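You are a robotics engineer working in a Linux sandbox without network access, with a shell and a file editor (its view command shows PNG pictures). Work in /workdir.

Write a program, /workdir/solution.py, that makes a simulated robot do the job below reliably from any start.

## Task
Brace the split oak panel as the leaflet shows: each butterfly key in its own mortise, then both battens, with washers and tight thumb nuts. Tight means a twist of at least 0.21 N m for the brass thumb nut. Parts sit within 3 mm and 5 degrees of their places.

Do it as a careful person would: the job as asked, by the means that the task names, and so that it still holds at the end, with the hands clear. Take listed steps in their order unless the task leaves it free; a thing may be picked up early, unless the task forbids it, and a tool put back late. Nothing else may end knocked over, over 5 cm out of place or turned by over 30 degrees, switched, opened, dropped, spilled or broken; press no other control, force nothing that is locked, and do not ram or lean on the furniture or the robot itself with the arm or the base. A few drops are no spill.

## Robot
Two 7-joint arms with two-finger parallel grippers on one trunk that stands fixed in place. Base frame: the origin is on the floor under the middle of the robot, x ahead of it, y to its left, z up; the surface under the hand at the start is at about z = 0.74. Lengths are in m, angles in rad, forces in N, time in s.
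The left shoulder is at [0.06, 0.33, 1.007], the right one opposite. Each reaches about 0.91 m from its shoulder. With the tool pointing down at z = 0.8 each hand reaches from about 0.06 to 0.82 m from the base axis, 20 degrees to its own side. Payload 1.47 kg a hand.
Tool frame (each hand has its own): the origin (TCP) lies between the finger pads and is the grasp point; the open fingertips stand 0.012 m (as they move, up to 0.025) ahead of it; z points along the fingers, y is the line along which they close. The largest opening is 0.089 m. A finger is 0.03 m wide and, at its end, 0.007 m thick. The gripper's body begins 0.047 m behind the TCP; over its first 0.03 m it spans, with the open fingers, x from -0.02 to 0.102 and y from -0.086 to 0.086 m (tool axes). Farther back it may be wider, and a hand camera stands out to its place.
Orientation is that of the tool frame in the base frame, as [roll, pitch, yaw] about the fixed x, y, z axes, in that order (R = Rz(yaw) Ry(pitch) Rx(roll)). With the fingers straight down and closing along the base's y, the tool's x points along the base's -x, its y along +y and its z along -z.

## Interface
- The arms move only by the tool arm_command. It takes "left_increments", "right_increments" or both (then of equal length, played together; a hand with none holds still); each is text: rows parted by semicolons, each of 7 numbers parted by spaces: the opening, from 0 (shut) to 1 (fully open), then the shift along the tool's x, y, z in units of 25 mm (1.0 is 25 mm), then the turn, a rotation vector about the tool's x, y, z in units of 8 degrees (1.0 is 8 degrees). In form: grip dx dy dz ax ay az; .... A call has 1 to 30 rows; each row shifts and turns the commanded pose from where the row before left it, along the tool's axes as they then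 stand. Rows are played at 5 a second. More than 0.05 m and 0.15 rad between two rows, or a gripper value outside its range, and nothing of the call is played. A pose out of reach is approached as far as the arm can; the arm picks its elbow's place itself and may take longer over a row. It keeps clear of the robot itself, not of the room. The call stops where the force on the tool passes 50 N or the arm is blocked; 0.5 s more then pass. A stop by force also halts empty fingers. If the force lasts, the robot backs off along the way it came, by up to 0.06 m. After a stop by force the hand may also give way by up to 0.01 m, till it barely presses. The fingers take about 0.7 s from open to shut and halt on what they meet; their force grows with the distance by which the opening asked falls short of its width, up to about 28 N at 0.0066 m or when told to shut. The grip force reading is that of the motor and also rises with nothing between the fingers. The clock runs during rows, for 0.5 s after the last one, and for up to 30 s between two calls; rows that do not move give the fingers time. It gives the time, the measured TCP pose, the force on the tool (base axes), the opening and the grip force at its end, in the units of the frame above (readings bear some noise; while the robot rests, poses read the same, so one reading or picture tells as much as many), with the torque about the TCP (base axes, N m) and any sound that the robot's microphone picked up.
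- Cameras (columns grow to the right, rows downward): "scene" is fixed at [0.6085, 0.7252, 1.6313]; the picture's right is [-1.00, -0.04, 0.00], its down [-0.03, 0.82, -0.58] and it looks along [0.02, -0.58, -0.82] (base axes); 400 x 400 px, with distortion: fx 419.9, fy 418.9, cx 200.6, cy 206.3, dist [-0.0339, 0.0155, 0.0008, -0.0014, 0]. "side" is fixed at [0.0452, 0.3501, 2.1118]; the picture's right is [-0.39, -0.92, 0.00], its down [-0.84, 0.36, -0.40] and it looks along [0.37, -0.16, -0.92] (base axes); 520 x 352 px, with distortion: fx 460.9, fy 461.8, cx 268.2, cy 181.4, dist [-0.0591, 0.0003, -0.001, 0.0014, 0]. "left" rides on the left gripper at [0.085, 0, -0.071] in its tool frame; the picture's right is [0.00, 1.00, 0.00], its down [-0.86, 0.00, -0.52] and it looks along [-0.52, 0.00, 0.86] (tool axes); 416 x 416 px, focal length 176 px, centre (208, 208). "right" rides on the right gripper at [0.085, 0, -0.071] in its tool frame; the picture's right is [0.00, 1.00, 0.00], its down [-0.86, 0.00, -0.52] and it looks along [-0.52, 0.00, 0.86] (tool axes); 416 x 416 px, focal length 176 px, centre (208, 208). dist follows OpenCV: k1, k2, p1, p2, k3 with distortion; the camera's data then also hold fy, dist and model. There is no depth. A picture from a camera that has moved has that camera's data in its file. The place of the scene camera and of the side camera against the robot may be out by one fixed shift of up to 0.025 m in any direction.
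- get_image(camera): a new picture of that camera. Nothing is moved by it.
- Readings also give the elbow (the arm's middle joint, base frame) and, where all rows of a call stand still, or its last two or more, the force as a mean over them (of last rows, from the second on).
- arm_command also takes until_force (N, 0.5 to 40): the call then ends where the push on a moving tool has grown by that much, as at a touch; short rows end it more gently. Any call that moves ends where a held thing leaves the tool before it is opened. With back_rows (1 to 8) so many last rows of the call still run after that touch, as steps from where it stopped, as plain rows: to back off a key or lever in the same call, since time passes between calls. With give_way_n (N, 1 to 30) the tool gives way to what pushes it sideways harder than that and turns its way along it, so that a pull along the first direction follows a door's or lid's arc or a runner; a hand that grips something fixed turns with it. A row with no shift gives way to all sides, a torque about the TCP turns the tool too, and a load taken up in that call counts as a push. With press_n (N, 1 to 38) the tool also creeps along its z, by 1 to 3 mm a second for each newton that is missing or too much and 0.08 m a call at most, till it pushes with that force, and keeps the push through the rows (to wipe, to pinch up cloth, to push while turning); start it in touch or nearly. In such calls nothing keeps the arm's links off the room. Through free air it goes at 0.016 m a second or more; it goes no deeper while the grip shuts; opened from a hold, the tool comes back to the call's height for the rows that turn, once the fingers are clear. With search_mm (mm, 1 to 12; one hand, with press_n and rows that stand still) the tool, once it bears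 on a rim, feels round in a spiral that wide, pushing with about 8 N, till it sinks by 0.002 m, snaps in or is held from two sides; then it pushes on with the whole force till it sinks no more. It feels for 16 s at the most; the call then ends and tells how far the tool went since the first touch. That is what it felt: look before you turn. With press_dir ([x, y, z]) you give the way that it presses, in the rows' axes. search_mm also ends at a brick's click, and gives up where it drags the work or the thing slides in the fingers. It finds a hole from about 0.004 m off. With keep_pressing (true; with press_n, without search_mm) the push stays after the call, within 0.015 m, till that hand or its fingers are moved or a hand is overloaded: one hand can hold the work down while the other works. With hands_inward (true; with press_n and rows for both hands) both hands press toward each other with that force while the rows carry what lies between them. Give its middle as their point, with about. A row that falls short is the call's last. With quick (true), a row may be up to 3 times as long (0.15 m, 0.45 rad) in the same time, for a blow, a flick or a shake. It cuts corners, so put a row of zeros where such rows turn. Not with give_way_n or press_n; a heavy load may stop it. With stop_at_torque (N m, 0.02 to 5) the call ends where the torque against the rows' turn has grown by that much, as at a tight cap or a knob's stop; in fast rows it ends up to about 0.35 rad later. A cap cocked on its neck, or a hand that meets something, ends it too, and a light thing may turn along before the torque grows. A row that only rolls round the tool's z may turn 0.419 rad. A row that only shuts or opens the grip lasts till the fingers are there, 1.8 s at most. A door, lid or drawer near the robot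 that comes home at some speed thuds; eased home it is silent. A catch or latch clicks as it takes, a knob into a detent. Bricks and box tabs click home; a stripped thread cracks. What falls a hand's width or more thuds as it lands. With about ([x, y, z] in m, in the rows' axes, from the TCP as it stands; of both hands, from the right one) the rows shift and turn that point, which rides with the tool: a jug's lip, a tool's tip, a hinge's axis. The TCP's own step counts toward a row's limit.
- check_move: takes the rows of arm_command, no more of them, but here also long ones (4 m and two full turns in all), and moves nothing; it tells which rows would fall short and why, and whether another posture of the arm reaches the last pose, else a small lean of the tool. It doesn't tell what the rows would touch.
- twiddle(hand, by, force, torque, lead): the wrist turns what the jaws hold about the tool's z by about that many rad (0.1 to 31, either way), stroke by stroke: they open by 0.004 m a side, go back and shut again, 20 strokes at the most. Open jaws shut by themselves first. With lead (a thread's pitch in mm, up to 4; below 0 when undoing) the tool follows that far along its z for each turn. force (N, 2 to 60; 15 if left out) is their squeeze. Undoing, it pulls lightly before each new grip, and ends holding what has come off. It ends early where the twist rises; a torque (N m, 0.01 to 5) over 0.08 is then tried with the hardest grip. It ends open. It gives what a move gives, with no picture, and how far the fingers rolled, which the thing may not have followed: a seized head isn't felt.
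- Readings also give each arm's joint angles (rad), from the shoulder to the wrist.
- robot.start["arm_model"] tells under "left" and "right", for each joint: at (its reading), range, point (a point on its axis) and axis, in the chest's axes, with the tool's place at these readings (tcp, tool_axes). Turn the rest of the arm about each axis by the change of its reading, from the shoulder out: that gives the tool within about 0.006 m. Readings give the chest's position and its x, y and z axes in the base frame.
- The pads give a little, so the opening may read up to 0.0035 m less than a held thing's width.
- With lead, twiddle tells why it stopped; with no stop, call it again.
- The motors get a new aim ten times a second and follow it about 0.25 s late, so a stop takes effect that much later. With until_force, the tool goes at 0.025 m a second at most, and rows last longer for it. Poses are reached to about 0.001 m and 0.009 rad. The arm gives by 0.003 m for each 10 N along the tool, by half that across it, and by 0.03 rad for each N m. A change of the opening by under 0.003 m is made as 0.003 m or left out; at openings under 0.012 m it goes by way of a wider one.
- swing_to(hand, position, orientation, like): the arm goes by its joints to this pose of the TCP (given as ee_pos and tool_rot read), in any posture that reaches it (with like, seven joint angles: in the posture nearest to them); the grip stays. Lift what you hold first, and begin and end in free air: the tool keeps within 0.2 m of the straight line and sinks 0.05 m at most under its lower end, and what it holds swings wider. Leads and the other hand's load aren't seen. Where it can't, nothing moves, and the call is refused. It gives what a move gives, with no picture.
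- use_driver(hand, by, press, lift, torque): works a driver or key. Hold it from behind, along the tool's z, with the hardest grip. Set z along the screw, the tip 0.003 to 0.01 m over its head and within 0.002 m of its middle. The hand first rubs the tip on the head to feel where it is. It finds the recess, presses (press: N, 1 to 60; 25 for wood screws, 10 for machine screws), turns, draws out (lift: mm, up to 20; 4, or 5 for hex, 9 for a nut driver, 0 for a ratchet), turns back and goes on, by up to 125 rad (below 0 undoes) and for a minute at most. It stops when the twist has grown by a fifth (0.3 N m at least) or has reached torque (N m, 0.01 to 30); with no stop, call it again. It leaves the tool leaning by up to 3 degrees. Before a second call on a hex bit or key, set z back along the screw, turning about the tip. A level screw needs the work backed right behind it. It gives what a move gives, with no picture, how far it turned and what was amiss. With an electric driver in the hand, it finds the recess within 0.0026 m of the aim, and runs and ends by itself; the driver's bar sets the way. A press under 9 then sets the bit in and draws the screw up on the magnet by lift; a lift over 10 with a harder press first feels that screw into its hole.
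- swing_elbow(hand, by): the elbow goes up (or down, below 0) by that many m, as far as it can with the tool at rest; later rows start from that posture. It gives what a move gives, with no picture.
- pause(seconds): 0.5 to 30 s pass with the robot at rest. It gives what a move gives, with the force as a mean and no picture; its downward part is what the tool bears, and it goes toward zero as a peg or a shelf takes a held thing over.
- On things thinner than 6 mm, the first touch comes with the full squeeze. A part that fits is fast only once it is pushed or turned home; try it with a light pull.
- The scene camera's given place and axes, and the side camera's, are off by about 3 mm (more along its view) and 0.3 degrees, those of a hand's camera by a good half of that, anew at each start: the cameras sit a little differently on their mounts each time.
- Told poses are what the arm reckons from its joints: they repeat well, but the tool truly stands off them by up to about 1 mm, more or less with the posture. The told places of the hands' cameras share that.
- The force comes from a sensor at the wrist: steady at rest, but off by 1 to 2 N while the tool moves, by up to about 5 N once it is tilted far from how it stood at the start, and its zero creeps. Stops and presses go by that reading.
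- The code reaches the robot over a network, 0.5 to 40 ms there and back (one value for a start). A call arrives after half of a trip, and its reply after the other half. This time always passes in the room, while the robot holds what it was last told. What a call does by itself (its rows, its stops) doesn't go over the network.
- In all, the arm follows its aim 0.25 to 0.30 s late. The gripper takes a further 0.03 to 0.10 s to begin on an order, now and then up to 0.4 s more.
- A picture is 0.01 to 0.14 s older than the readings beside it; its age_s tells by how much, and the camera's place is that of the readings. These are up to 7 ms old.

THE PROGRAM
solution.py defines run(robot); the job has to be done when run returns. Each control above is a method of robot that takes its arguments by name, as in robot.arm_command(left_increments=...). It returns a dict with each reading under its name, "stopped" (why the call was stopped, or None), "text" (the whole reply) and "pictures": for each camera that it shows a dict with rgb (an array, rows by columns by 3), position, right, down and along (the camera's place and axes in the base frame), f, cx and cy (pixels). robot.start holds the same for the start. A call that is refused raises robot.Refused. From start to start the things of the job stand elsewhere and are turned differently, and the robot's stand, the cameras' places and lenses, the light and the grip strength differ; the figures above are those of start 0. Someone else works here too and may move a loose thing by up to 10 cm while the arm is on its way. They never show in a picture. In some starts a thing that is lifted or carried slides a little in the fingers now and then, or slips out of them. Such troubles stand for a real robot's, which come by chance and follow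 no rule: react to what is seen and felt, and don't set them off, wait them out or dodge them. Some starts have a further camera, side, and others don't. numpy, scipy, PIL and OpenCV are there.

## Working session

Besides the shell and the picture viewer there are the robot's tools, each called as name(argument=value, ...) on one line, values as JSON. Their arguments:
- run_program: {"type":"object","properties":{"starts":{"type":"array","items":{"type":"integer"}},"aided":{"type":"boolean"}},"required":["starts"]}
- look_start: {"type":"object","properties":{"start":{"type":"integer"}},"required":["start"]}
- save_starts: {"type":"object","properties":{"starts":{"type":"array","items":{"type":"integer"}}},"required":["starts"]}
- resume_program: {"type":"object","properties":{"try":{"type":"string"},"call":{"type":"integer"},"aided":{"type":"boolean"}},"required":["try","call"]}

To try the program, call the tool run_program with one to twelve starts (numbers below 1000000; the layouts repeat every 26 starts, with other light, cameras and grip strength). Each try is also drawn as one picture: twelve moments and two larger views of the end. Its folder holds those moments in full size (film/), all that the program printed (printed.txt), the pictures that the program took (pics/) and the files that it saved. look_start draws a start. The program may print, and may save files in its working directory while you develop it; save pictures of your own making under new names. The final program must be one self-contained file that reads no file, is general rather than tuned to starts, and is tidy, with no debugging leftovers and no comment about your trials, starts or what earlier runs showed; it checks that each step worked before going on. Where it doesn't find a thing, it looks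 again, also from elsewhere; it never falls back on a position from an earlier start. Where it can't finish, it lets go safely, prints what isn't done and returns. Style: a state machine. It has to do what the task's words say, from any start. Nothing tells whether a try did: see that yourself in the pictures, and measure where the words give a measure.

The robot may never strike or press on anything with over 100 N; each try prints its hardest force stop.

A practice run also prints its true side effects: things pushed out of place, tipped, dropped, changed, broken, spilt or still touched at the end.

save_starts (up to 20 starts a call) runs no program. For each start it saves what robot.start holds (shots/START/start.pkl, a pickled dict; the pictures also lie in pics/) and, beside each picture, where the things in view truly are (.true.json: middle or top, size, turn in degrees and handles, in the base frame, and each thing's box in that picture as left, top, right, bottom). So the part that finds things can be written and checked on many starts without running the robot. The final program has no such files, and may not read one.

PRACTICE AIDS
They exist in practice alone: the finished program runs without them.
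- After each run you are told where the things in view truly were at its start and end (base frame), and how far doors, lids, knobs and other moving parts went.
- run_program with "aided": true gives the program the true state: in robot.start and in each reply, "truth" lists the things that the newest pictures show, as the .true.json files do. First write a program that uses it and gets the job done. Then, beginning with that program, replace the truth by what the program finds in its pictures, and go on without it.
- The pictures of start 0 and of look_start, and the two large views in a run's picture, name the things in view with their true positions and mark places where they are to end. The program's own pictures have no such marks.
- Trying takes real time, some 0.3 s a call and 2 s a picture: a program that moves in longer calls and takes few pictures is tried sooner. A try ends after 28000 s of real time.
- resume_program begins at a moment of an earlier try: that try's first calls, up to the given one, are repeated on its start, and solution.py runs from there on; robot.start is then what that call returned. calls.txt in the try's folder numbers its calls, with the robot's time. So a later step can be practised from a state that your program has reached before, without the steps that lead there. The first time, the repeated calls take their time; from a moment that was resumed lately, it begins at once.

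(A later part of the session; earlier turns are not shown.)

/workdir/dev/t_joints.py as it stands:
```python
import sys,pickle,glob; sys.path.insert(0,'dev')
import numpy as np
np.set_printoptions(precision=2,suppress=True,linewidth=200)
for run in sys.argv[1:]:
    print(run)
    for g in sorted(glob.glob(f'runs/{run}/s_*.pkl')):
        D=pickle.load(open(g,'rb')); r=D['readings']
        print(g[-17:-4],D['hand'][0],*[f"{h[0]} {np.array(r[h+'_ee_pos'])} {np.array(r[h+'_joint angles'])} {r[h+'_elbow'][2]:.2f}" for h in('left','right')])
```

run_program(starts=[3,4,5,6,7,8,9,10,11,12,13,15], aided=true)

```text
start 3: the program ran to its end; ended at 379 s after 215 calls; force stops 0; side effects: none; picture: runs/016_start3/film.png
truly, at the start (base frame, m): small butterfly key middle [0.692, -0.066, 0.751], turned 58.0 degrees; large butterfly key middle [0.414, 0.369, 0.751], turned -19.0 degrees; medium butterfly key middle [0.6, 0.493, 0.751], turned 137.0 degrees; extra large butterfly key middle [0.501, -0.146, 0.751], turned 80.0 degrees; pale batten middle [0.397, 0.206, 0.749], turned 178.0 degrees; pale batten middle [0.538, -0.066, 0.749], turned -78.0 degrees; thick white washer middle [0.811, 0.494, 0.744], turned -134.0 degrees; thick white washer middle [0.474, 0.441, 0.744], turned -28.0 degrees; thick white washer middle [0.602, -0.136, 0.744], turned -33.0 degrees; thick white washer middle [0.699, -0.005, 0.744], turned 72.0 degrees; brass thumb nut middle [0.527, 0.417, 0.748], turned 75.0 degrees; brass thumb nut middle [0.726, 0.318, 0.748], turned -11.0 degrees; brass thumb nut middle [0.724, 0.121, 0.748], turned 24.0 degrees; brass thumb nut middle [0.809, -0.113, 0.748], turned 25.0 degrees; gilt capital middle [0.444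, -0.238, 0.748], turned -90.0 degrees; gilt capital middle [0.384, -0.238, 0.748], turned -90.0 degrees
truly, at the end (base frame, m): small butterfly key middle [0.621, 0.129, 0.781], turned -16.0 degrees; large butterfly key middle [0.564, 0.204, 0.78], turned -95.0 degrees; medium butterfly key middle [0.578, 0.396, 0.752], turned 143.0 degrees; extra large butterfly key middle [0.547, -0.017, 0.753], turned 90.0 degrees; pale batten middle [0.547, 0.286, 0.783], turned -129.0 degrees; pale batten middle [0.557, 0.06, 0.779], turned -89.0 degrees; thick white washer middle [0.811, 0.494, 0.744], turned -134.0 degrees; thick white washer middle [0.474, 0.441, 0.744], turned -28.0 degrees; thick white washer middle [0.602, -0.136, 0.744], turned -33.0 degrees; thick white washer middle [0.699, -0.005, 0.744], turned 72.0 degrees; brass thumb nut middle [0.527, 0.417, 0.748], turned 75.0 degrees; brass thumb nut middle [0.726, 0.318, 0.748], turned -11.0 degrees; brass thumb nut middle [0.724, 0.121, 0.748], turned 24.0 degrees; brass thumb nut middle [0.809, -0.113, 0.748], turned 25.0 degrees; gilt gable middle [0.349, -0.5, 0.767], turned -90.0 degrees; split oak panel middle [0.564, 0.175, 0.776], turned -90.0 degrees
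108 DROP medium key [0.582, 0.333, 0.811] [0.578, 0.396, 0.752] 143.0 90
153 DROP large key [0.564, 0.203, 0.805] [0.565, 0.204, 0.78] -94.0 25
205 DROP extra large key [0.564, 0.038, 0.804] [0.547, -0.017, 0.753] 90.0 11
250 DROP batten [0.564, 0.091, 0.842] [0.557, 0.06, 0.779] -89.0 0
297 DROP small key [0.637, 0.096, 0.822] [0.621, 0.129, 0.781] -16.0 0
351 DROP batten [0.564, 0.26, 0.843] [0.547, 0.286, 0.783] -129.0 90

start 4: the program ran to its end; ended at 740 s after 441 calls; force stops 0; side effects: none; picture: runs/016_start4/film.png
truly, at the start (base frame, m): small butterfly key middle [0.439, -0.216, 0.751], turned 113.0 degrees; large butterfly key middle [0.372, 0.076, 0.751], turned -24.0 degrees; medium butterfly key middle [0.61, 0.321, 0.751], turned 170.0 degrees; extra large butterfly key middle [0.79, -0.265, 0.751], turned -61.0 degrees; pale batten middle [0.537, 0.259, 0.749], turned -91.0 degrees; pale batten middle [0.603, -0.278, 0.749], turned -46.0 degrees; thick white washer middle [0.44, 0.306, 0.744], turned -25.0 degrees; thick white washer middle [0.716, 0.237, 0.744], turned -48.0 degrees; thick white washer middle [0.709, -0.017, 0.744], turned -49.0 degrees; thick white washer middle [0.732, -0.149, 0.744], turned 20.0 degrees; brass thumb nut middle [0.867, 0.281, 0.748], turned 121.0 degrees; brass thumb nut middle [0.72, 0.151, 0.748], turned 58.0 degrees; brass thumb nut middle [0.715, 0.065, 0.748], turned 12.0 degrees; brass thumb nut middle [0.71, -0.282, 0.748], turned 93.0 degrees; split oak panel middle [0.564, 0.025, 0.776], turned -90.0 degrees; gilt capital middle [0.384, -0.388, 0.748], turned -90.0 degrees
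truly, at the end (base frame, m): small butterfly key middle [0.565, 0.164, 0.772], turned 90.0 degrees; large butterfly key middle [0.565, 0.053, 0.772], turned -90.0 degrees; medium butterfly key middle [0.565, -0.005, 0.772], turned 90.0 degrees; extra large butterfly key middle [0.565, -0.112, 0.772], turned -89.0 degrees; pale batten middle [0.566, 0.11, 0.779], turned -90.0 degrees; pale batten middle [0.566, -0.059, 0.779], turned -90.0 degrees; thick white washer middle [0.479, 0.06, 0.774], turned -27.0 degrees; thick white washer middle [0.518, -0.031, 0.774], turned -132.0 degrees; thick white washer middle [0.734, -0.108, 0.744], turned -51.0 degrees; thick white washer middle [0.762, -0.011, 0.744], turned -103.0 degrees; brass thumb nut middle [0.867, 0.281, 0.748], turned 121.0 degrees; brass thumb nut middle [0.57, 0.02, 0.778], turned 66.0 degrees; brass thumb nut middle [0.65, 0.102, 0.796], turned 56.0 degrees; brass thumb nut middle [0.497, 0.111, 0.81], turned -174.0 degrees; split oak panel middle [0.565, 0.026, 0.776], turned -90.0 degrees; leaflet middle [0.871, 0.025, 0.873], turned -90.0 degrees
164 the left hand did not get where it was sent (stopped in row 5 (left hand): the held thing left the tool; the commanded pose is now the measured one)
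428 DROP washer [0.554, 0.048, 0.824] [0.762, -0.011, 0.744] -103.0 0
485 DROP thumb nut [0.634, 0.112, 0.845] [0.65, 0.102, 0.796] 56.0 0
532 setback the fingers closed to 0 mm, which is not the washer
561 DROP thumb nut [0.543, -0.014, 0.824] [0.57, 0.02, 0.778] 66.0 0
617 DROP thumb nut [0.498, 0.112, 0.842] [0.497, 0.111, 0.81] -174.0 0
667 DROP washer [0.487, 0.006, 0.832] [0.479, 0.06, 0.774] -27.0 0
714 DROP washer [0.498, -0.058, 0.847] [0.518, -0.031, 0.774] -132.0 0

start 5: the program ran to its end; ended at 714 s after 430 calls; force stops 0; side effects: none; picture: runs/016_start5/film.png
truly, at the start (base frame, m): small butterfly key middle [0.332, -0.202, 0.751], turned -93.0 degrees; large butterfly key middle [0.702, 0.29, 0.751], turned 77.0 degrees; medium butterfly key middle [0.698, 0.235, 0.751], turned 82.0 degrees; extra large butterfly key middle [0.496, -0.306, 0.751], turned -25.0 degrees; pale batten middle [0.329, 0.137, 0.749], turned -105.0 degrees; pale batten middle [0.499, -0.224, 0.749], turned -88.0 degrees; thick white washer middle [0.796, 0.306, 0.744], turned 102.0 degrees; thick white washer middle [0.634, 0.37, 0.744], turned -1.0 degrees; thick white washer middle [0.707, 0.008, 0.744], turned 133.0 degrees; thick white washer middle [0.719, -0.1, 0.744], turned 178.0 degrees; brass thumb nut middle [0.719, 0.119, 0.748], turned -92.0 degrees; brass thumb nut middle [0.586, 0.332, 0.748], turned -119.0 degrees; brass thumb nut middle [0.776, -0.272, 0.748], turned 108.0 degrees; brass thumb nut middle [0.711, -0.221, 0.748], turned 37.0 degrees; split oak panel middle [0.564, 0.025, 0.776], turned -90.0 degrees; gilt capital middle [0.384, -0.388, 0.748], turned -90.0 degrees
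truly, at the end (base frame, m): small butterfly key middle [0.563, 0.163, 0.772], turned -90.0 degrees; large butterfly key middle [0.564, 0.053, 0.772], turned -90.0 degrees; medium butterfly key middle [0.564, -0.005, 0.772], turned 90.0 degrees; extra large butterfly key middle [0.565, -0.112, 0.772], turned 90.0 degrees; pale batten middle [0.563, 0.11, 0.779], turned -90.0 degrees; pale batten middle [0.564, -0.06, 0.779], turned -89.0 degrees; thick white washer middle [0.693, 0.203, 0.744], turned 90.0 degrees; thick white washer middle [0.515, 0.151, 0.774], turned -29.0 degrees; thick white washer middle [0.547, 0.083, 0.774], turned -128.0 degrees; thick white washer middle [0.582, 0.027, 0.774], turned 150.0 degrees; brass thumb nut middle [0.527, -0.034, 0.782], turned -80.0 degrees; brass thumb nut middle [0.551, 0.18, 0.783], turned -153.0 degrees; brass thumb nut middle [0.616, -0.116, 0.778], turned -95.0 degrees; brass thumb nut middle [0.631, -0.091, 0.778], turned 76.0 degrees; leaflet middle [0.86, 0.013, 0.873], turned -91.0 degrees; split oak panel middle [0.564, 0.026, 0.776], turned -90.0 degrees
331 DROP thumb nut [0.631, -0.059, 0.844] [0.617, -0.115, 0.778] -96.0 180
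390 DROP washer [0.517, 0.099, 0.835] [0.547, 0.083, 0.774] -128.0 0
442 DROP washer [0.541, 0.066, 0.825] [0.582, 0.027, 0.774] 150.0 0
493 DROP thumb nut [0.533, 0.104, 0.823] [0.551, 0.18, 0.783] -153.0 55
549 DROP thumb nut [0.587, -0.032, 0.824] [0.631, -0.091, 0.778] 76.0 0
597 DROP washer [0.659, 0.217, 0.827] [0.693, 0.203, 0.744] 90.0 0
641 DROP washer [0.494, 0.111, 0.845] [0.515, 0.151, 0.774] -29.0 0
687 DROP thumb nut [0.497, -0.06, 0.843] [0.527, -0.034, 0.782] -80.0 32

start 6: the program ran to its end; ended at 339 s after 190 calls; force stops 0; side effects: none; picture: runs/016_start6/film.png
truly, at the start (base frame, m): small butterfly key middle [0.38, 0.225, 0.751], turned 40.0 degrees; large butterfly key middle [0.581, 0.539, 0.751], turned 65.0 degrees; medium butterfly key middle [0.793, 0.483, 0.751], turned 136.0 degrees; extra large butterfly key middle [0.559, -0.066, 0.751], turned -174.0 degrees; pale batten middle [0.425, 0.49, 0.749], turned 81.0 degrees; pale batten middle [0.574, 0.02, 0.749], turned -92.0 degrees; thick white washer middle [0.734, 0.169, 0.744], turned 135.0 degrees; thick white washer middle [0.604, 0.451, 0.744], turned -72.0 degrees; thick white washer middle [0.507, -0.076, 0.744], turned -49.0 degrees; thick white washer middle [0.731, -0.03, 0.744], turned 35.0 degrees; brass thumb nut middle [0.721, 0.241, 0.748], turned -132.0 degrees; brass thumb nut middle [0.701, 0.501, 0.748], turned 118.0 degrees; brass thumb nut middle [0.401, -0.011, 0.748], turned 70.0 degrees; brass thumb nut middle [0.632, -0.105, 0.748], turned -125.0 degrees; gilt capital middle [0.444, -0.188, 0.748], turned -90.0 degrees; gilt capital middle [0.504, -0.188, 0.748], turned -90.0 degrees
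truly, at the end (base frame, m): small butterfly key middle [0.586, 0.332, 0.78], turned 159.0 degrees; large butterfly key middle [0.493, 0.544, 0.751], turned 64.0 degrees; medium butterfly key middle [0.765, 0.355, 0.766], turned -104.0 degrees; extra large butterfly key middle [0.568, 0.061, 0.781], turned -128.0 degrees; pale batten middle [0.53, 0.229, 0.779], turned 88.0 degrees; pale batten middle [0.566, 0.29, 0.783], turned -21.0 degrees; thick white washer middle [0.734, 0.169, 0.744], turned 135.0 degrees; thick white washer middle [0.604, 0.451, 0.744], turned -72.0 degrees; thick white washer middle [0.507, -0.076, 0.744], turned -49.0 degrees; thick white washer middle [0.731, -0.03, 0.744], turned 35.0 degrees; brass thumb nut middle [0.721, 0.241, 0.748], turned -132.0 degrees; brass thumb nut middle [0.701, 0.501, 0.748], turned 118.0 degrees; brass thumb nut middle [0.401, -0.011, 0.748], turned 70.0 degrees; brass thumb nut middle [0.632, -0.105, 0.748], turned -125.0 degrees; gilt capital middle [0.384, -0.188, 0.748], turned -90.0 degrees; gilt capital middle [0.444, -0.188, 0.748], turned -90.0 degrees
88 the large key is no longer where it was; looking round for it
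117 DROP batten [0.566, 0.309, 0.844] [0.566, 0.291, 0.783] -92.0 90
168 DROP batten [0.557, 0.161, 0.836] [0.53, 0.229, 0.779] 88.0 0
217 DROP small key [0.566, 0.363, 0.805] [0.586, 0.332, 0.78] 127.0 90
262 DROP medium key [0.605, 0.245, 0.825] [0.765, 0.355, 0.766] -104.0 46
312 DROP extra large key [0.563, 0.087, 0.805] [0.568, 0.061, 0.781] -128.0 0

start 7: the program ran to its end; ended at 521 s after 309 calls; force stops 0; side effects: none; picture: runs/016_start7/film.png
truly, at the start (base frame, m): small butterfly key middle [0.394, -0.142, 0.751], turned 3.0 degrees; large butterfly key middle [0.71, 0.258, 0.751], turned 96.0 degrees; medium butterfly key middle [0.443, 0.299, 0.751], turned 118.0 degrees; extra large butterfly key middle [0.39, -0.014, 0.751], turned -165.0 degrees; pale batten middle [0.32, 0.249, 0.749], turned 156.0 degrees; pale batten middle [0.452, -0.305, 0.749], turned 71.0 degrees; thick white washer middle [0.567, 0.255, 0.744], turned 135.0 degrees; thick white washer middle [0.662, 0.31, 0.744], turned 6.0 degrees; thick white washer middle [0.711, 0.025, 0.744], turned -5.0 degrees; thick white washer middle [0.581, -0.229, 0.744], turned -168.0 degrees; brass thumb nut middle [0.566, 0.327, 0.748], turned -42.0 degrees; brass thumb nut middle [0.734, 0.074, 0.748], turned 52.0 degrees; brass thumb nut middle [0.721, -0.028, 0.748], turned -44.0 degrees; brass thumb nut middle [0.717, -0.194, 0.748], turned -83.0 degrees; gilt capital middle [0.564, -0.388, 0.748], turned -90.0 degrees; gilt capital middle [0.504, -0.388, 0.748], turned -90.0 degrees
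truly, at the end (base frame, m): 
361 DROP washer [0.497, 0.111, 0.843] [0.496, 0.109, 0.792] -38.0 0
404 lost thumb nut [0.6 0.2 0.8]
428 lost washer [ 0.5 -0.1  0.8]
449 lost thumb nut [ 0.7 -0.1  0.8]
451 the thumb nut is no longer where it was; looking round for it
479 lost thumb nut [ 0.5 -0.1  0.8]
500 lost washer [ 0.6 -0.   0.8]
521 lost washer [ 0.5 -0.1  0.8]

start 8: the program ran to its end; ended at 373 s after 212 calls; force stops 0; side effects: none; picture: runs/016_start8/film.png
truly, at the start (base frame, m): small butterfly key middle [0.828, -0.168, 0.751], turned 79.0 degrees; large butterfly key middle [0.664, 0.422, 0.751], turned -142.0 degrees; medium butterfly key middle [0.817, 0.461, 0.751], turned 94.0 degrees; extra large butterfly key middle [0.661, -0.213, 0.751], turned -1.0 degrees; pale batten middle [0.481, 0.349, 0.749], turned -77.0 degrees; pale batten middle [0.434, -0.127, 0.749], turned -95.0 degrees; thick white washer middle [0.713, 0.185, 0.744], turned -99.0 degrees; thick white washer middle [0.46, 0.446, 0.744], turned 176.0 degrees; thick white washer middle [0.729, 0.14, 0.744], turned 4.0 degrees; thick white washer middle [0.73, 0.237, 0.744], turned -177.0 degrees; brass thumb nut middle [0.325, 0.27, 0.748], turned -130.0 degrees; brass thumb nut middle [0.747, 0.457, 0.748], turned 69.0 degrees; brass thumb nut middle [0.622, -0.117, 0.748], turned 175.0 degrees; brass thumb nut middle [0.707, -0.058, 0.748], turned 110.0 degrees; gilt capital middle [0.444, -0.288, 0.748], turned -90.0 degrees; gilt capital middle [0.384, -0.288, 0.748], turned -90.0 degrees
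truly, at the end (base frame, m): small butterfly key middle [0.73, 0.038, 0.751], turned 152.0 degrees; large butterfly key middle [0.55, 0.121, 0.791], turned -30.0 degrees; medium butterfly key middle [0.554, 0.151, 0.782], turned -66.0 degrees; extra large butterfly key middle [0.552, -0.076, 0.767], turned -12.0 degrees; pale batten middle [0.551, 0.238, 0.779], turned -87.0 degrees; pale batten middle [0.537, 0.004, 0.779], turned -92.0 degrees; thick white washer middle [0.713, 0.185, 0.744], turned -99.0 degrees; thick white washer middle [0.46, 0.446, 0.744], turned 176.0 degrees; thick white washer middle [0.729, 0.14, 0.744], turned 4.0 degrees; thick white washer middle [0.73, 0.237, 0.744], turned -177.0 degrees; brass thumb nut middle [0.325, 0.27, 0.748], turned -130.0 degrees; brass thumb nut middle [0.747, 0.457, 0.748], turned 69.0 degrees; brass thumb nut middle [0.622, -0.117, 0.748], turned 175.0 degrees; brass thumb nut middle [0.707, -0.058, 0.748], turned 110.0 degrees; gilt capital middle [0.384, -0.288, 0.748], turned -90.0 degrees; gilt capital middle [0.444, -0.288, 0.748], turned -90.0 degrees
108 DROP medium key [0.563, 0.118, 0.802] [0.547, 0.154, 0.782] -140.0 90
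152 DROP batten [0.565, 0.21, 0.842] [0.551, 0.238, 0.779] -87.0 0
199 DROP large key [0.566, 0.153, 0.806] [0.55, 0.121, 0.791] -30.0 158
249 DROP batten [0.565, 0.039, 0.842] [0.537, 0.004, 0.779] -92.0 0
298 DROP small key [0.625, -0.002, 0.834] [0.73, 0.038, 0.751] 152.0 180
345 DROP extra large key [0.563, -0.013, 0.805] [0.552, -0.076, 0.767] -12.0 28

start 9: the program ran to its end; ended at 304 s after 190 calls; force stops 0; side effects: none; picture: runs/016_start9/film.png
truly, at the start (base frame, m): small butterfly key middle [0.402, 0.132, 0.751], turned 142.0 degrees; large butterfly key middle [0.551, 0.465, 0.751], turned -95.0 degrees; medium butterfly key middle [0.881, 0.413, 0.751], turned 32.0 degrees; extra large butterfly key middle [0.359, -0.122, 0.751], turned 16.0 degrees; pale batten middle [0.341, 0.313, 0.749], turned -67.0 degrees; pale batten middle [0.588, -0.086, 0.749], turned -86.0 degrees; thick white washer middle [0.704, 0.171, 0.744], turned 158.0 degrees; thick white washer middle [0.718, 0.377, 0.744], turned -109.0 degrees; thick white washer middle [0.578, -0.163, 0.744], turned -117.0 degrees; thick white washer middle [0.706, 0.109, 0.744], turned -91.0 degrees; brass thumb nut middle [0.609, 0.354, 0.748], turned 60.0 degrees; brass thumb nut middle [0.479, 0.477, 0.748], turned -83.0 degrees; brass thumb nut middle [0.718, 0.233, 0.748], turned 25.0 degrees; brass thumb nut middle [0.39, -0.001, 0.748], turned -94.0 degrees; split oak panel middle [0.564, 0.125, 0.776], turned -90.0 degrees; gilt capital middle [0.384, -0.288, 0.748], turned -90.0 degrees
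truly, at the end (base frame, m): small butterfly key middle [0.564, 0.263, 0.772], turned 90.0 degrees; large butterfly key middle [0.564, 0.153, 0.772], turned 90.0 degrees; medium butterfly key middle [0.907, 0.403, 0.751], turned 45.0 degrees; extra large butterfly key middle [0.564, -0.012, 0.772], turned 90.0 degrees; pale batten middle [0.341, 0.313, 0.749], turned -67.0 degrees; pale batten middle [0.588, -0.086, 0.749], turned -86.0 degrees; thick white washer middle [0.704, 0.171, 0.744], turned 158.0 degrees; thick white washer middle [0.718, 0.377, 0.744], turned -109.0 degrees; thick white washer middle [0.578, -0.163, 0.744], turned -117.0 degrees; thick white washer middle [0.706, 0.109, 0.744], turned -91.0 degrees; brass thumb nut middle [0.609, 0.354, 0.748], turned 60.0 degrees; brass thumb nut middle [0.479, 0.477, 0.748], turned -83.0 degrees; brass thumb nut middle [0.718, 0.233, 0.748], turned 25.0 degrees; brass thumb nut middle [0.39, -0.001, 0.748], turned -94.0 degrees; gilt capital middle [0.384, -0.288, 0.748], turned -90.0 degrees; gilt capital middle [0.444, -0.288, 0.748], turned -90.0 degrees
193 the fingers closed to 0 mm, which is not the medium key
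227 no part for the next step is to be seen within reach
265 no part for the next step is to be seen within reach
304 no part for the next step is to be seen within reach

start 10: the program ran to its end; ended at 387 s after 217 calls; force stops 0; side effects: none; picture: runs/016_start10/film.png
truly, at the start (base frame, m): small butterfly key middle [0.663, -0.075, 0.751], turned -164.0 degrees; large butterfly key middle [0.647, 0.417, 0.751], turned -153.0 degrees; medium butterfly key middle [0.562, 0.424, 0.751], turned 63.0 degrees; extra large butterfly key middle [0.597, -0.081, 0.751], turned -26.0 degrees; pale batten middle [0.407, 0.406, 0.749], turned 96.0 degrees; pale batten middle [0.331, 0.004, 0.749], turned 87.0 degrees; thick white washer middle [0.724, 0.358, 0.744], turned -47.0 degrees; thick white washer middle [0.449, 0.467, 0.744], turned 179.0 degrees; thick white washer middle [0.725, 0.21, 0.744], turned -140.0 degrees; thick white washer middle [0.71, 0.131, 0.744], turned -16.0 degrees; brass thumb nut middle [0.536, 0.503, 0.748], turned 44.0 degrees; brass thumb nut middle [0.737, 0.44, 0.748], turned -142.0 degrees; brass thumb nut middle [0.781, -0.12, 0.748], turned -147.0 degrees; brass thumb nut middle [0.721, 0.056, 0.748], turned 91.0 degrees; split oak panel middle [0.564, 0.175, 0.776], turned -90.0 degrees; gilt capital middle [0.384, -0.238, 0.748], turned -90.0 degrees
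truly, at the end (base frame, m): small butterfly key middle [0.534, 0.197, 0.78], turned 57.0 degrees; large butterfly key middle [0.601, 0.301, 0.781], turned 143.0 degrees; medium butterfly key middle [0.563, 0.229, 0.781], turned -42.0 degrees; extra large butterfly key middle [0.564, 0.039, 0.778], turned -88.0 degrees; pale batten middle [0.564, 0.091, 0.779], turned 90.0 degrees; pale batten middle [0.526, 0.062, 0.786], turned -90.0 degrees; thick white washer middle [0.724, 0.358, 0.744], turned -47.0 degrees; thick white washer middle [0.449, 0.467, 0.744], turned 179.0 degrees; thick white washer middle [0.725, 0.21, 0.744], turned -140.0 degrees; thick white washer middle [0.71, 0.131, 0.744], turned -16.0 degrees; brass thumb nut middle [0.536, 0.503, 0.748], turned 44.0 degrees; brass thumb nut middle [0.737, 0.44, 0.748], turned -142.0 degrees; brass thumb nut middle [0.781, -0.12, 0.748], turned -147.0 degrees; brass thumb nut middle [0.721, 0.056, 0.748], turned 91.0 degrees; gilt gable middle [0.349, -0.5, 0.767], turned -90.0 degrees; split oak panel middle [0.564, 0.175, 0.776], turned -90.0 degrees
110 DROP medium key [0.563, 0.186, 0.798] [0.562, 0.227, 0.781] -43.0 0
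156 DROP extra large key [0.563, 0.037, 0.805] [0.564, 0.039, 0.777] -90.0 30
205 DROP large key [0.587, 0.264, 0.822] [0.601, 0.301, 0.781] 143.0 0
257 DROP small key [0.55, 0.196, 0.806] [0.534, 0.197, 0.78] 52.0 90
313 DROP batten [0.563, 0.089, 0.843] [0.564, 0.091, 0.779] 90.0 0
360 DROP batten [0.564, 0.089, 0.844] [0.526, 0.062, 0.786] -90.0 148

start 11: the program ran to its end; ended at 351 s after 194 calls; force stops 0; side effects: none; picture: runs/016_start11/film.png
truly, at the start (base frame, m): small butterfly key middle [0.713, 0.031, 0.751], turned 173.0 degrees; large butterfly key middle [0.684, 0.523, 0.751], turned 58.0 degrees; medium butterfly key middle [0.72, 0.281, 0.751], turned 5.0 degrees; extra large butterfly key middle [0.492, -0.117, 0.751], turned -5.0 degrees; pale batten middle [0.538, 0.455, 0.749], turned -93.0 degrees; pale batten middle [0.461, -0.02, 0.749], turned -99.0 degrees; thick white washer middle [0.757, 0.515, 0.744], turned -4.0 degrees; thick white washer middle [0.607, 0.556, 0.744], turned -49.0 degrees; thick white washer middle [0.378, 0.113, 0.744], turned -32.0 degrees; thick white washer middle [0.575, -0.093, 0.744], turned 70.0 degrees; brass thumb nut middle [0.713, 0.439, 0.748], turned 137.0 degrees; brass thumb nut middle [0.398, 0.462, 0.748], turned -156.0 degrees; brass thumb nut middle [0.718, 0.124, 0.748], turned 138.0 degrees; brass thumb nut middle [0.725, -0.061, 0.748], turned -2.0 degrees; gilt capital middle [0.504, -0.188, 0.748], turned -90.0 degrees; gilt capital middle [0.444, -0.188, 0.748], turned -90.0 degrees
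truly, at the end (base frame, m): small butterfly key middle [0.537, 0.32, 0.79], turned 120.0 degrees; large butterfly key middle [0.576, 0.268, 0.781], turned 110.0 degrees; medium butterfly key middle [0.629, 0.234, 0.781], turned 10.0 degrees; extra large butterfly key middle [0.518, -0.042, 0.755], turned 155.0 degrees; pale batten middle [0.592, 0.523, 0.749], turned -91.0 degrees; pale batten middle [0.543, 0.342, 0.779], turned 92.0 degrees; thick white washer middle [0.757, 0.515, 0.744], turned -4.0 degrees; thick white washer middle [0.607, 0.556, 0.744], turned -49.0 degrees; thick white washer middle [0.378, 0.113, 0.744], turned -32.0 degrees; thick white washer middle [0.575, -0.093, 0.744], turned 70.0 degrees; brass thumb nut middle [0.713, 0.439, 0.748], turned 137.0 degrees; brass thumb nut middle [0.398, 0.462, 0.748], turned -156.0 degrees; brass thumb nut middle [0.718, 0.124, 0.748], turned 138.0 degrees; brass thumb nut middle [0.725, -0.061, 0.748], turned -2.0 degrees; gilt capital middle [0.384, -0.188, 0.748], turned -90.0 degrees; gilt capital middle [0.444, -0.188, 0.748], turned -90.0 degrees
109 DROP batten [0.563, 0.311, 0.842] [0.543, 0.343, 0.779] 92.0 180
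164 DROP large key [0.561, 0.278, 0.809] [0.576, 0.268, 0.781] 110.0 180
204 setback the fingers closed to 0 mm, which is not the batten
227 DROP medium key [0.581, 0.206, 0.808] [0.629, 0.234, 0.781] 10.0 0
276 DROP small key [0.564, 0.364, 0.803] [0.537, 0.32, 0.79] 120.0 103
326 DROP extra large key [0.534, 0.004, 0.785] [0.518, -0.042, 0.755] 155.0 90

start 12: the program ran to its end; ended at 341 s after 192 calls; force stops 0; side effects: none; picture: runs/016_start12/film.png
truly, at the start (base frame, m): small butterfly key middle [0.836, -0.076, 0.751], turned 117.0 degrees; large butterfly key middle [0.39, 0.411, 0.751], turned -4.0 degrees; medium butterfly key middle [0.472, 0.481, 0.751], turned -172.0 degrees; extra large butterfly key middle [0.35, 0.0, 0.751], turned -164.0 degrees; pale batten middle [0.568, 0.392, 0.749], turned -84.0 degrees; pale batten middle [0.555, -0.07, 0.749], turned 101.0 degrees; thick white washer middle [0.848, 0.441, 0.744], turned -47.0 degrees; thick white washer middle [0.655, 0.537, 0.744], turned 88.0 degrees; thick white washer middle [0.647, -0.133, 0.744], turned -47.0 degrees; thick white washer middle [0.412, -0.043, 0.744], turned -102.0 degrees; brass thumb nut middle [0.655, 0.47, 0.748], turned 28.0 degrees; brass thumb nut middle [0.724, 0.265, 0.748], turned -6.0 degrees; brass thumb nut middle [0.707, 0.053, 0.748], turned 27.0 degrees; brass thumb nut middle [0.724, -0.1, 0.748], turned -121.0 degrees; split oak panel middle [0.564, 0.175, 0.776], turned -90.0 degrees; gilt capital middle [0.384, -0.238, 0.748], turned -90.0 degrees
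truly, at the end (base frame, m): small butterfly key middle [0.778, -0.171, 0.751], turned -159.0 degrees; large butterfly key middle [0.529, 0.241, 0.781], turned -73.0 degrees; medium butterfly key middle [0.549, 0.181, 0.781], turned 103.0 degrees; extra large butterfly key middle [0.377, 0.073, 0.751], turned -162.0 degrees; pale batten middle [0.567, 0.112, 0.779], turned 91.0 degrees; pale batten middle [0.554, -0.031, 0.749], turned 92.0 degrees; thick white washer middle [0.848, 0.441, 0.744], turned -47.0 degrees; thick white washer middle [0.655, 0.537, 0.744], turned 88.0 degrees; thick white washer middle [0.647, -0.133, 0.744], turned -47.0 degrees; thick white washer middle [0.412, -0.043, 0.744], turned -102.0 degrees; brass thumb nut middle [0.655, 0.47, 0.748], turned 28.0 degrees; brass thumb nut middle [0.724, 0.265, 0.748], turned -6.0 degrees; brass thumb nut middle [0.707, 0.053, 0.748], turned 27.0 degrees; brass thumb nut middle [0.724, -0.1, 0.748], turned -121.0 degrees; gilt gable middle [0.349, -0.5, 0.767], turned -90.0 degrees; split oak panel middle [0.564, 0.175, 0.776], turned -90.0 degrees
100 DROP batten [0.56, 0.014, 0.823] [0.554, -0.031, 0.749] 92.0 0
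150 DROP large key [0.564, 0.202, 0.821] [0.529, 0.241, 0.781] -73.0 0
198 DROP medium key [0.564, 0.145, 0.804] [0.549, 0.181, 0.781] 103.0 0
241 setback the fingers closed to 0 mm, which is not the extra large key
262 DROP small key [0.835, -0.075, 0.88] [0.778, -0.171, 0.751] -159.0 180
314 DROP batten [0.563, 0.09, 0.842] [0.567, 0.112, 0.779] 91.0 180

start 13: the program ran to its end; ended at 545 s after 352 calls; force stops 0; side effects: none; picture: runs/016_start13/film.png
truly, at the start (base frame, m): small butterfly key middle [0.721, -0.052, 0.751], turned -117.0 degrees; large butterfly key middle [0.707, 0.505, 0.751], turned 36.0 degrees; medium butterfly key middle [0.622, 0.496, 0.751], turned -44.0 degrees; extra large butterfly key middle [0.47, -0.104, 0.751], turned 48.0 degrees; pale batten middle [0.45, 0.472, 0.749], turned -94.0 degrees; pale batten middle [0.584, 0.006, 0.749], turned -99.0 degrees; thick white washer middle [0.729, 0.126, 0.744], turned -94.0 degrees; thick white washer middle [0.848, 0.54, 0.744], turned -170.0 degrees; thick white washer middle [0.735, 0.257, 0.744], turned 124.0 degrees; thick white washer middle [0.334, 0.056, 0.744], turned -162.0 degrees; brass thumb nut middle [0.723, 0.358, 0.748], turned -121.0 degrees; brass thumb nut middle [0.788, 0.484, 0.748], turned 72.0 degrees; brass thumb nut middle [0.695, 0.196, 0.748], turned 177.0 degrees; brass thumb nut middle [0.568, -0.08, 0.748], turned 48.0 degrees; gilt capital middle [0.384, -0.188, 0.748], turned -90.0 degrees; gilt capital middle [0.444, -0.188, 0.748], turned -90.0 degrees
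truly, at the end (base frame, m): 
156 the fingers closed to 0 mm, which is not the large key
375 DROP washer [0.613, 0.294, 0.837] [0.562, 0.255, 0.787] -124.0 0
421 lost washer [0.6 0.3 0.8]
441 lost washer [0.6 0.3 0.8]
465 lost thumb nut [0.6 0.2 0.8]
483 lost thumb nut [0.6 0.2 0.8]
506 lost thumb nut [0.6 0.3 0.8]
526 lost thumb nut [0.6 0.3 0.8]
545 lost washer [0.6 0.3 0.8]

start 15: the program ran to its end; ended at 376 s after 208 calls; force stops 0; side effects: none; picture: runs/016_start15/film.png
truly, at the start (base frame, m): small butterfly key middle [0.315, -0.014, 0.751], turned 103.0 degrees; large butterfly key middle [0.525, 0.465, 0.751], turned 67.0 degrees; medium butterfly key middle [0.699, 0.349, 0.751], turned 138.0 degrees; extra large butterfly key middle [0.339, -0.088, 0.751], turned 147.0 degrees; pale batten middle [0.496, 0.369, 0.749], turned -91.0 degrees; pale batten middle [0.614, -0.101, 0.749], turned -95.0 degrees; thick white washer middle [0.711, 0.208, 0.744], turned -125.0 degrees; thick white washer middle [0.657, 0.432, 0.744], turned 168.0 degrees; thick white washer middle [0.41, -0.076, 0.744], turned -118.0 degrees; thick white washer middle [0.823, -0.161, 0.744], turned 127.0 degrees; brass thumb nut middle [0.735, 0.266, 0.748], turned 147.0 degrees; brass thumb nut middle [0.827, 0.411, 0.748], turned -79.0 degrees; brass thumb nut middle [0.727, 0.059, 0.748], turned -57.0 degrees; brass thumb nut middle [0.657, -0.154, 0.748], turned -172.0 degrees; gilt capital middle [0.444, -0.288, 0.748], turned -90.0 degrees; split oak panel middle [0.564, 0.125, 0.776], turned -90.0 degrees
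truly, at the end (base frame, m): small butterfly key middle [0.54, 0.233, 0.781], turned 104.0 degrees; large butterfly key middle [0.564, 0.192, 0.781], turned -68.0 degrees; medium butterfly key middle [0.557, 0.152, 0.781], turned -81.0 degrees; extra large butterfly key middle [0.489, -0.075, 0.753], turned 109.0 degrees; pale batten middle [0.516, 0.276, 0.779], turned -93.0 degrees; pale batten middle [0.602, -0.089, 0.749], turned -82.0 degrees; thick white washer middle [0.711, 0.208, 0.744], turned -125.0 degrees; thick white washer middle [0.657, 0.432, 0.744], turned 168.0 degrees; thick white washer middle [0.41, -0.076, 0.744], turned -118.0 degrees; thick white washer middle [0.823, -0.161, 0.744], turned 127.0 degrees; brass thumb nut middle [0.735, 0.266, 0.748], turned 147.0 degrees; brass thumb nut middle [0.827, 0.411, 0.748], turned -79.0 degrees; brass thumb nut middle [0.727, 0.059, 0.748], turned -57.0 degrees; brass thumb nut middle [0.657, -0.154, 0.748], turned -172.0 degrees; gilt capital middle [0.384, -0.288, 0.748], turned -90.0 degrees; gilt capital middle [0.444, -0.288, 0.748], turned -90.0 degrees
109 DROP small key [0.564, 0.263, 0.805] [0.54, 0.233, 0.781] 104.0 0
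155 DROP extra large key [0.542, -0.021, 0.799] [0.491, -0.074, 0.757] 108.0 40
204 DROP batten [0.527, 0.221, 0.823] [0.516, 0.276, 0.779] -93.0 0
253 DROP large key [0.565, 0.153, 0.811] [0.564, 0.192, 0.781] -68.0 0
299 DROP medium key [0.562, 0.119, 0.808] [0.557, 0.152, 0.781] -81.0 150
350 DROP batten [0.581, -0.008, 0.822] [0.602, -0.089, 0.749] -82.0 0
```

```bash
cd /workdir && grep -h SWING runs/016_start{4,7}/log.txt | cut -c1-220 | head -24; grep -c SWING runs/016_*/log.txt | tr '\n' ' '; python3 dev/t_joints.py 016_start7 | cut -c1-200; ls runs/016_start7/film | head -20; sed -n '/DROP washer/,$p' runs/016_start7/log.txt | cut -c1-200 | head -30
```

```text
  16.1 #4     SWING r swing_elbow [1.17, 0.68, -0.79, 1.41, 0.5, 1.25, 1.02] -> [0.95, 0.58, -0.46, 1.42, 0.27, 1.19, 1.15] tool moved [ 0.   0.  -0.4 -0.   0.   0. ] None
  32.1 #13     SWING r swing_elbow [0.21, -0.5, -0.65, 2.17, -0.3, 1.39, -0.32] -> [-0.47, -0.38, -0.12, 2.18, -0.04, 1.34, -0.56] tool moved [ 0.2 -0.2  0.3 -2.   0.   0. ] None
  66.5 #35     SWING l swing_elbow [0.12, -0.48, -0.59, 2.19, -0.26, 1.36, -0.36] -> [-0.06, -0.44, -0.45, 2.19, -0.19, 1.35, -0.43] tool moved [ 0.4  0.2 -0.1 -0.   0.   0. ] None
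 156.5 #96     SWING l swing_elbow [0.46, 0.49, -0.5, 1.89, 0.31, 0.84, -0.34] -> [0.27, 0.45, -0.28, 1.89, 0.16, 0.82, -0.24] tool moved [ 0.2  0.5  0.5  1.  -1.   0. ] None
 186.8 #119     SWING l swing_elbow [0.21, -0.5, -0.65, 2.17, -0.3, 1.39, -0.32] -> [-0.41, -0.38, -0.17, 2.18, -0.07, 1.34, -0.55] tool moved [ 0.   0.4  0.3  0.  -0.   2. ] None
 247.7 #148     SWING l swing_elbow [0.28, 0.62, 0.39, 1.6, -0.28, 0.97, -0.81] -> [0.49, 0.59, 0.12, 1.61, -0.09, 0.95, -0.93] tool moved [-0.2 -0.3 -0.4 -0.  -0.  -2. ] None
 433.9 #266     SWING r swing_elbow [0.78, 0.6, -0.44, 1.62, 0.29, 0.99, 2.02] -> [0.6, 0.56, -0.22, 1.62, 0.14, 0.97, 2.12] tool moved [-0.3  0.1 -0.   0.  -0.  -2. ] None
 445.7 #273     SWING r swing_elbow [-0.03, 0.63, 0.57, 1.62, -0.38, 1.01, -1.97] -> [0.08, 0.59, 0.43, 1.62, -0.28, 0.98, -2.03] tool moved [ 0.1 -0.  -0.   0.  -0.   0. ] None
 461.8 #282     SWING r swing_elbow [0.03, -0.46, -0.52, 2.19, -0.22, 1.36, -0.39] -> [-0.22, -0.41, -0.32, 2.19, -0.13, 1.34, -0.48] tool moved [ 0.4  0.3  0.2 -0.  -0.  -0. ] None
 471.5 #286     SWING l swing_elbow [0.06, 1.16, 0.73, 0.84, -0.62, 1.31, -1.26] -> [0.22, 1.07, 0.32, 0.86, -0.23, 1.23, -1.39] tool moved [-0.4 -0.1 -0.3 -0.  -0.   0. ] None
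 490.8 #299     SWING l swing_elbow [-0.02, 0.6, 0.47, 1.63, -0.31, 0.98, -2.0] -> [0.15, 0.56, 0.27, 1.63, -0.17, 0.96, -2.09] tool moved [ 0.5 -0.6  0.3 -1.  -0.  -1. ] None
 502.7 #306     SWING l swing_elbow [0.79, 0.62, -0.54, 1.61, 0.36, 1.0, 1.98] -> [0.68, 0.59, -0.39, 1.62, 0.26, 0.99, 2.04] tool moved [ 1.1  0.4 -0.7 -0.   2.  -2. ] None
 527.7 #318     SWING r swing_elbow [0.28, 1.11, 0.43, 0.83, -0.46, 1.23, -2.26] -> [0.38, 1.08, 0.18, 0.84, -0.22, 1.19, -2.34] tool moved [-0.4 -0.5  0.8  0.  -0.   0. ] None
 567.0 #342     SWING l swing_elbow [0.13, 0.62, 0.53, 1.62, -0.35, 1.0, -1.99] -> [0.26, 0.58, 0.36, 1.62, -0.23, 0.98, -2.06] tool moved [ 0.6 -0.2  0.3 -0.   2.  -0. ] None
 578.9 #349     SWING l swing_elbow [0.9, 0.6, -0.42, 1.61, 0.28, 0.99, 2.03] -> [0.72, 0.56, -0.2, 1.62, 0.12, 0.97, 2.12] tool moved [-0.1 -0.1 -0.8 -0.  -0.  -0. ] None
 587.7 #354     SWING l swing_elbow [0.33, -0.4, 0.6, 2.82, 0.86, 0.17, -0.63] -> [0.63, -0.36, 0.22, 2.87, 0.35, 0.1, -0.25] tool moved [ 0.5  0.  -0.3  3.  -0.   1.7] None
 633.8 #379     SWING r swing_elbow [0.39, 0.61, 0.5, 1.61, -0.33, 1.0, -1.99] -> [0.53, 0.58, 0.32, 1.62, -0.2, 0.98, -2.07] tool moved [ 0.5  0.4 -0.5 -1.   1.   0. ] None
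 649.3 #388     SWING r swing_elbow [0.19, -0.5, -0.64, 2.18, -0.29, 1.38, -0.34] -> [0.1, -0.47, -0.57, 2.18, -0.25, 1.37, -0.37] tool moved [-0.1  0.4  0.6  0.  -0.   0. ] None
 701.0 #418     SWING l swing_elbow [0.33, 0.85, -0.29, 1.26, 0.24, 1.07, 0.81] -> [0.33, 0.85, -0.29, 1.26, 0.24, 1.07, 0.81] tool moved [-0.1 -0.1 -0.1  0.   2.  -0. ] None
  15.6 #4     SWING r swing_elbow [3.06, -0.82, -2.08, 1.4, -0.71, 1.34, 1.68] -> [3.06, -0.82, -2.08, 1.4, -0.71, 1.34, 1.68] tool moved [ 0.1  0.1 -0.  -0.  -0.  -1. ] None
  19.8 #7     SWING r swing_elbow [2.99, -0.94, -1.88, 1.38, -0.89, 1.44, 0.47] -> [3.05, -0.84, -2.04, 1.4, -0.74, 1.35, 0.41] tool moved [-0.2 -0.2 -0.2 -2.  -0.   1. ] None
  24.2 #10     SWING r swing_elbow [2.99, -0.96, -1.87, 1.38, -0.91, 1.45, -0.83] -> [3.04, -0.85, -2.02, 1.39, -0.77, 1.37, -0.89] tool moved [ 0.1  0.1 -0.4  0.  -1.  -0. ] None
  28.6 #13     SWING r swing_elbow [2.8, -0.4, -2.22, 2.17, -0.97, 0.28, 0.72] -> [2.92, -0.34, -2.35, 2.19, -0.83, 0.23, 0.63] tool moved [ 0.1 -0.4 -0.1  0.5 -2.  -0.9] None
  34.9 #16     SWING r swing_elbow [0.82, -0.91, -0.94, 2.13, -0.7, 1.64, 0.06] -> [-0.19, -0.41, -0.34, 2.18, -0.14, 1.35, -0.48] tool moved [ 0.2 -0.6  0.7 -0.   0.  -2. ] None
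runs/016_start10/log.txt:11 runs/016_start11/log.txt:10 runs/016_start12/log.txt:9 runs/016_start13/log.txt:12 runs/016_start15/log.txt:9 runs/016_start3/log.txt:14 runs/016_start4/log.txt:19 runs/016_start5/log.txt:19 runs/016_start6/log.txt:8 runs/016_start7/log.txt:11 runs/016_start8/log.txt:12 runs/016_start9/log.txt:5 016_start7
s_0044_choose r l [0.36 0.54 1.05] [-0.03 -0.44 -0.47  2.18 -0.21  1.36 -0.41] 1.29 r [ 0.31 -0.24  0.92] [ 0.35 -0.83 -0.    2.89 -0.01  0.93  0.01] 1.24
s_0068_choose r l [0.36 0.54 1.05] [-0.03 -0.44 -0.47  2.18 -0.21  1.36 -0.41] 1.29 r [ 0.53 -0.13  0.84] [ 0.55  0.19 -0.05  2.5   0.49 -0.09 -0.4 ] 1.29
s_0095_choose l l [0.53 0.01 0.83] [ 0.7   0.32 -0.07  2.31  0.26 -0.02 -0.2 ] 1.27 r [ 0.36 -0.54  1.05] [-0.01 -0.43 -0.49  2.17 -0.2   1.36 -0.42] 1.29
s_0118_choose l l [0.53 0.07 0.83] [ 0.55  0.25 -0.03  2.43  0.11 -0.07 -0.09] 1.28 r [ 0.36 -0.54  1.05] [-0.01 -0.43 -0.49  2.17 -0.2   1.36 -0.42] 1.29
s_0144_choose l l [0.53 0.17 0.83] [ 0.4   0.15  0.03  2.56  0.51 -0.12 -0.42] 1.29 r [ 0.36 -0.54  1.05] [-0.01 -0.43 -0.49  2.17 -0.2   1.36 -0.42] 1.29
s_0171_choose r l [0.36 0.54 1.05] [-0.1  -0.42 -0.42  2.19 -0.17  1.35 -0.45] 1.29 r [ 0.53 -0.08  0.84] [ 0.58  0.24 -0.06  2.44  0.17 -0.07 -0.13] 1.28
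00_0s.png
01_24s.png
02_46s.png
03_69s.png
04_104s.png
05_148s.png
06_177s.png
07_222s.png
08_280s.png
09_366s.png
10_431s.png
11_521s.png
 360.8 #208 PRINT DROP washer [0.497, 0.111, 0.843] [0.496, 0.109, 0.792] -38.0 0
 365.7 #210   look 56 run
 369.3 #212   look 57 run
 372.9 #214   look 58 run
 376.6 #216   look 59 run
 381.4 #218   look 60 runD
 383.6 #220   look 61 runD
 386.9 #222   look 62 runD
 386.9 #222 PICK left 
 389.8 #224   look 63 pickD
 389.8 #224   sight thumb nut ('0.79', array([1., 0.]))
 392.6 #226   look 64 pick
 392.6 #226   sight thumb nut ('0.93', array([0., 0.]))
 393.7 #227   settled [0.4 0.3 0.3] [-1.6 -3.  -0. ] goal [566.6 326.9 784.1]
 395.2 #228     l arm_com {'until_force': 4.0} pos [566.7 327.2 768. ] w 46.4 F [ 0.1 -0.4 -0.9] Tz -0.010 yaw -3.142 j7 -0.14  
 396.8 #229     l arm_com {} pos [566.8 327.2 768.1] w 27.2 F [ 0.1 -0.1 -1. ] Tz -0.020 yaw -3.142 j7 -0.14  
 397.9 #230     l arm_com {'until_force': 12.0} pos [566.4 327.2 780.6] w 27.2 F [ 0.2 -0.6 -1.4] Tz -0.020 yaw -3.142 j7 -0.13  
 397.9 #230   grip thumb nut [566.6 326.9] left tilt 0.0 roll 0.0 w 28 cost 0.01 thumb nut on the far stud of the second batten
 404.3 #234   look 65 runD
 404.3 #234 PRINT lost thumb nut [0.6 0.2 0.8]
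 404.3 #234 PICK left 
 409.6 #236     SWING l swing_elbow [0.04, -0.46, -0.52, 2.18, -0.23, 1.37, -0.39] -> [-0.19, -0.41, -0.35, 2.19, -0.14, 1.35, -0.48] tool moved [ 0.3  0.3  0.3  0.  -0.   2. ] None
 413.0 #238   look 66 pickD
 413.0 #238   sight washer ('0.98', array([-1.,  0.]))
 416.1 #240   look 67 pick
 416.1 #240   sight washer ('0.97', array([0., 0.]))
 417.4 #241   settled [-0.4  0.4  0.1] [ 3.6 -3.  -3.2] goal [ 580.6 -229.1  774.5]
 418.5 #242     r arm_com {'until_force': 4.0} pos [ 580.  -228.7  765.9] w 42.2 F [-1.4 -0.1  1.2] Tz 0.010 yaw -2.877 j7 0.22  
 419.7 #243     r arm_com {} pos [ 580.  -228.7  765.9] w 24.0 F [-1.5  0.   1. ] Tz 0.010 yaw -2.877 j7 0.22  
 420.8 #244     r arm_com {'until_force': 12.0} pos [ 580.  -229.1  778.8] w 24.0 F [-1.3 -0.2  1.1] Tz 0.010 yaw -2.877 j7 0.21  
```

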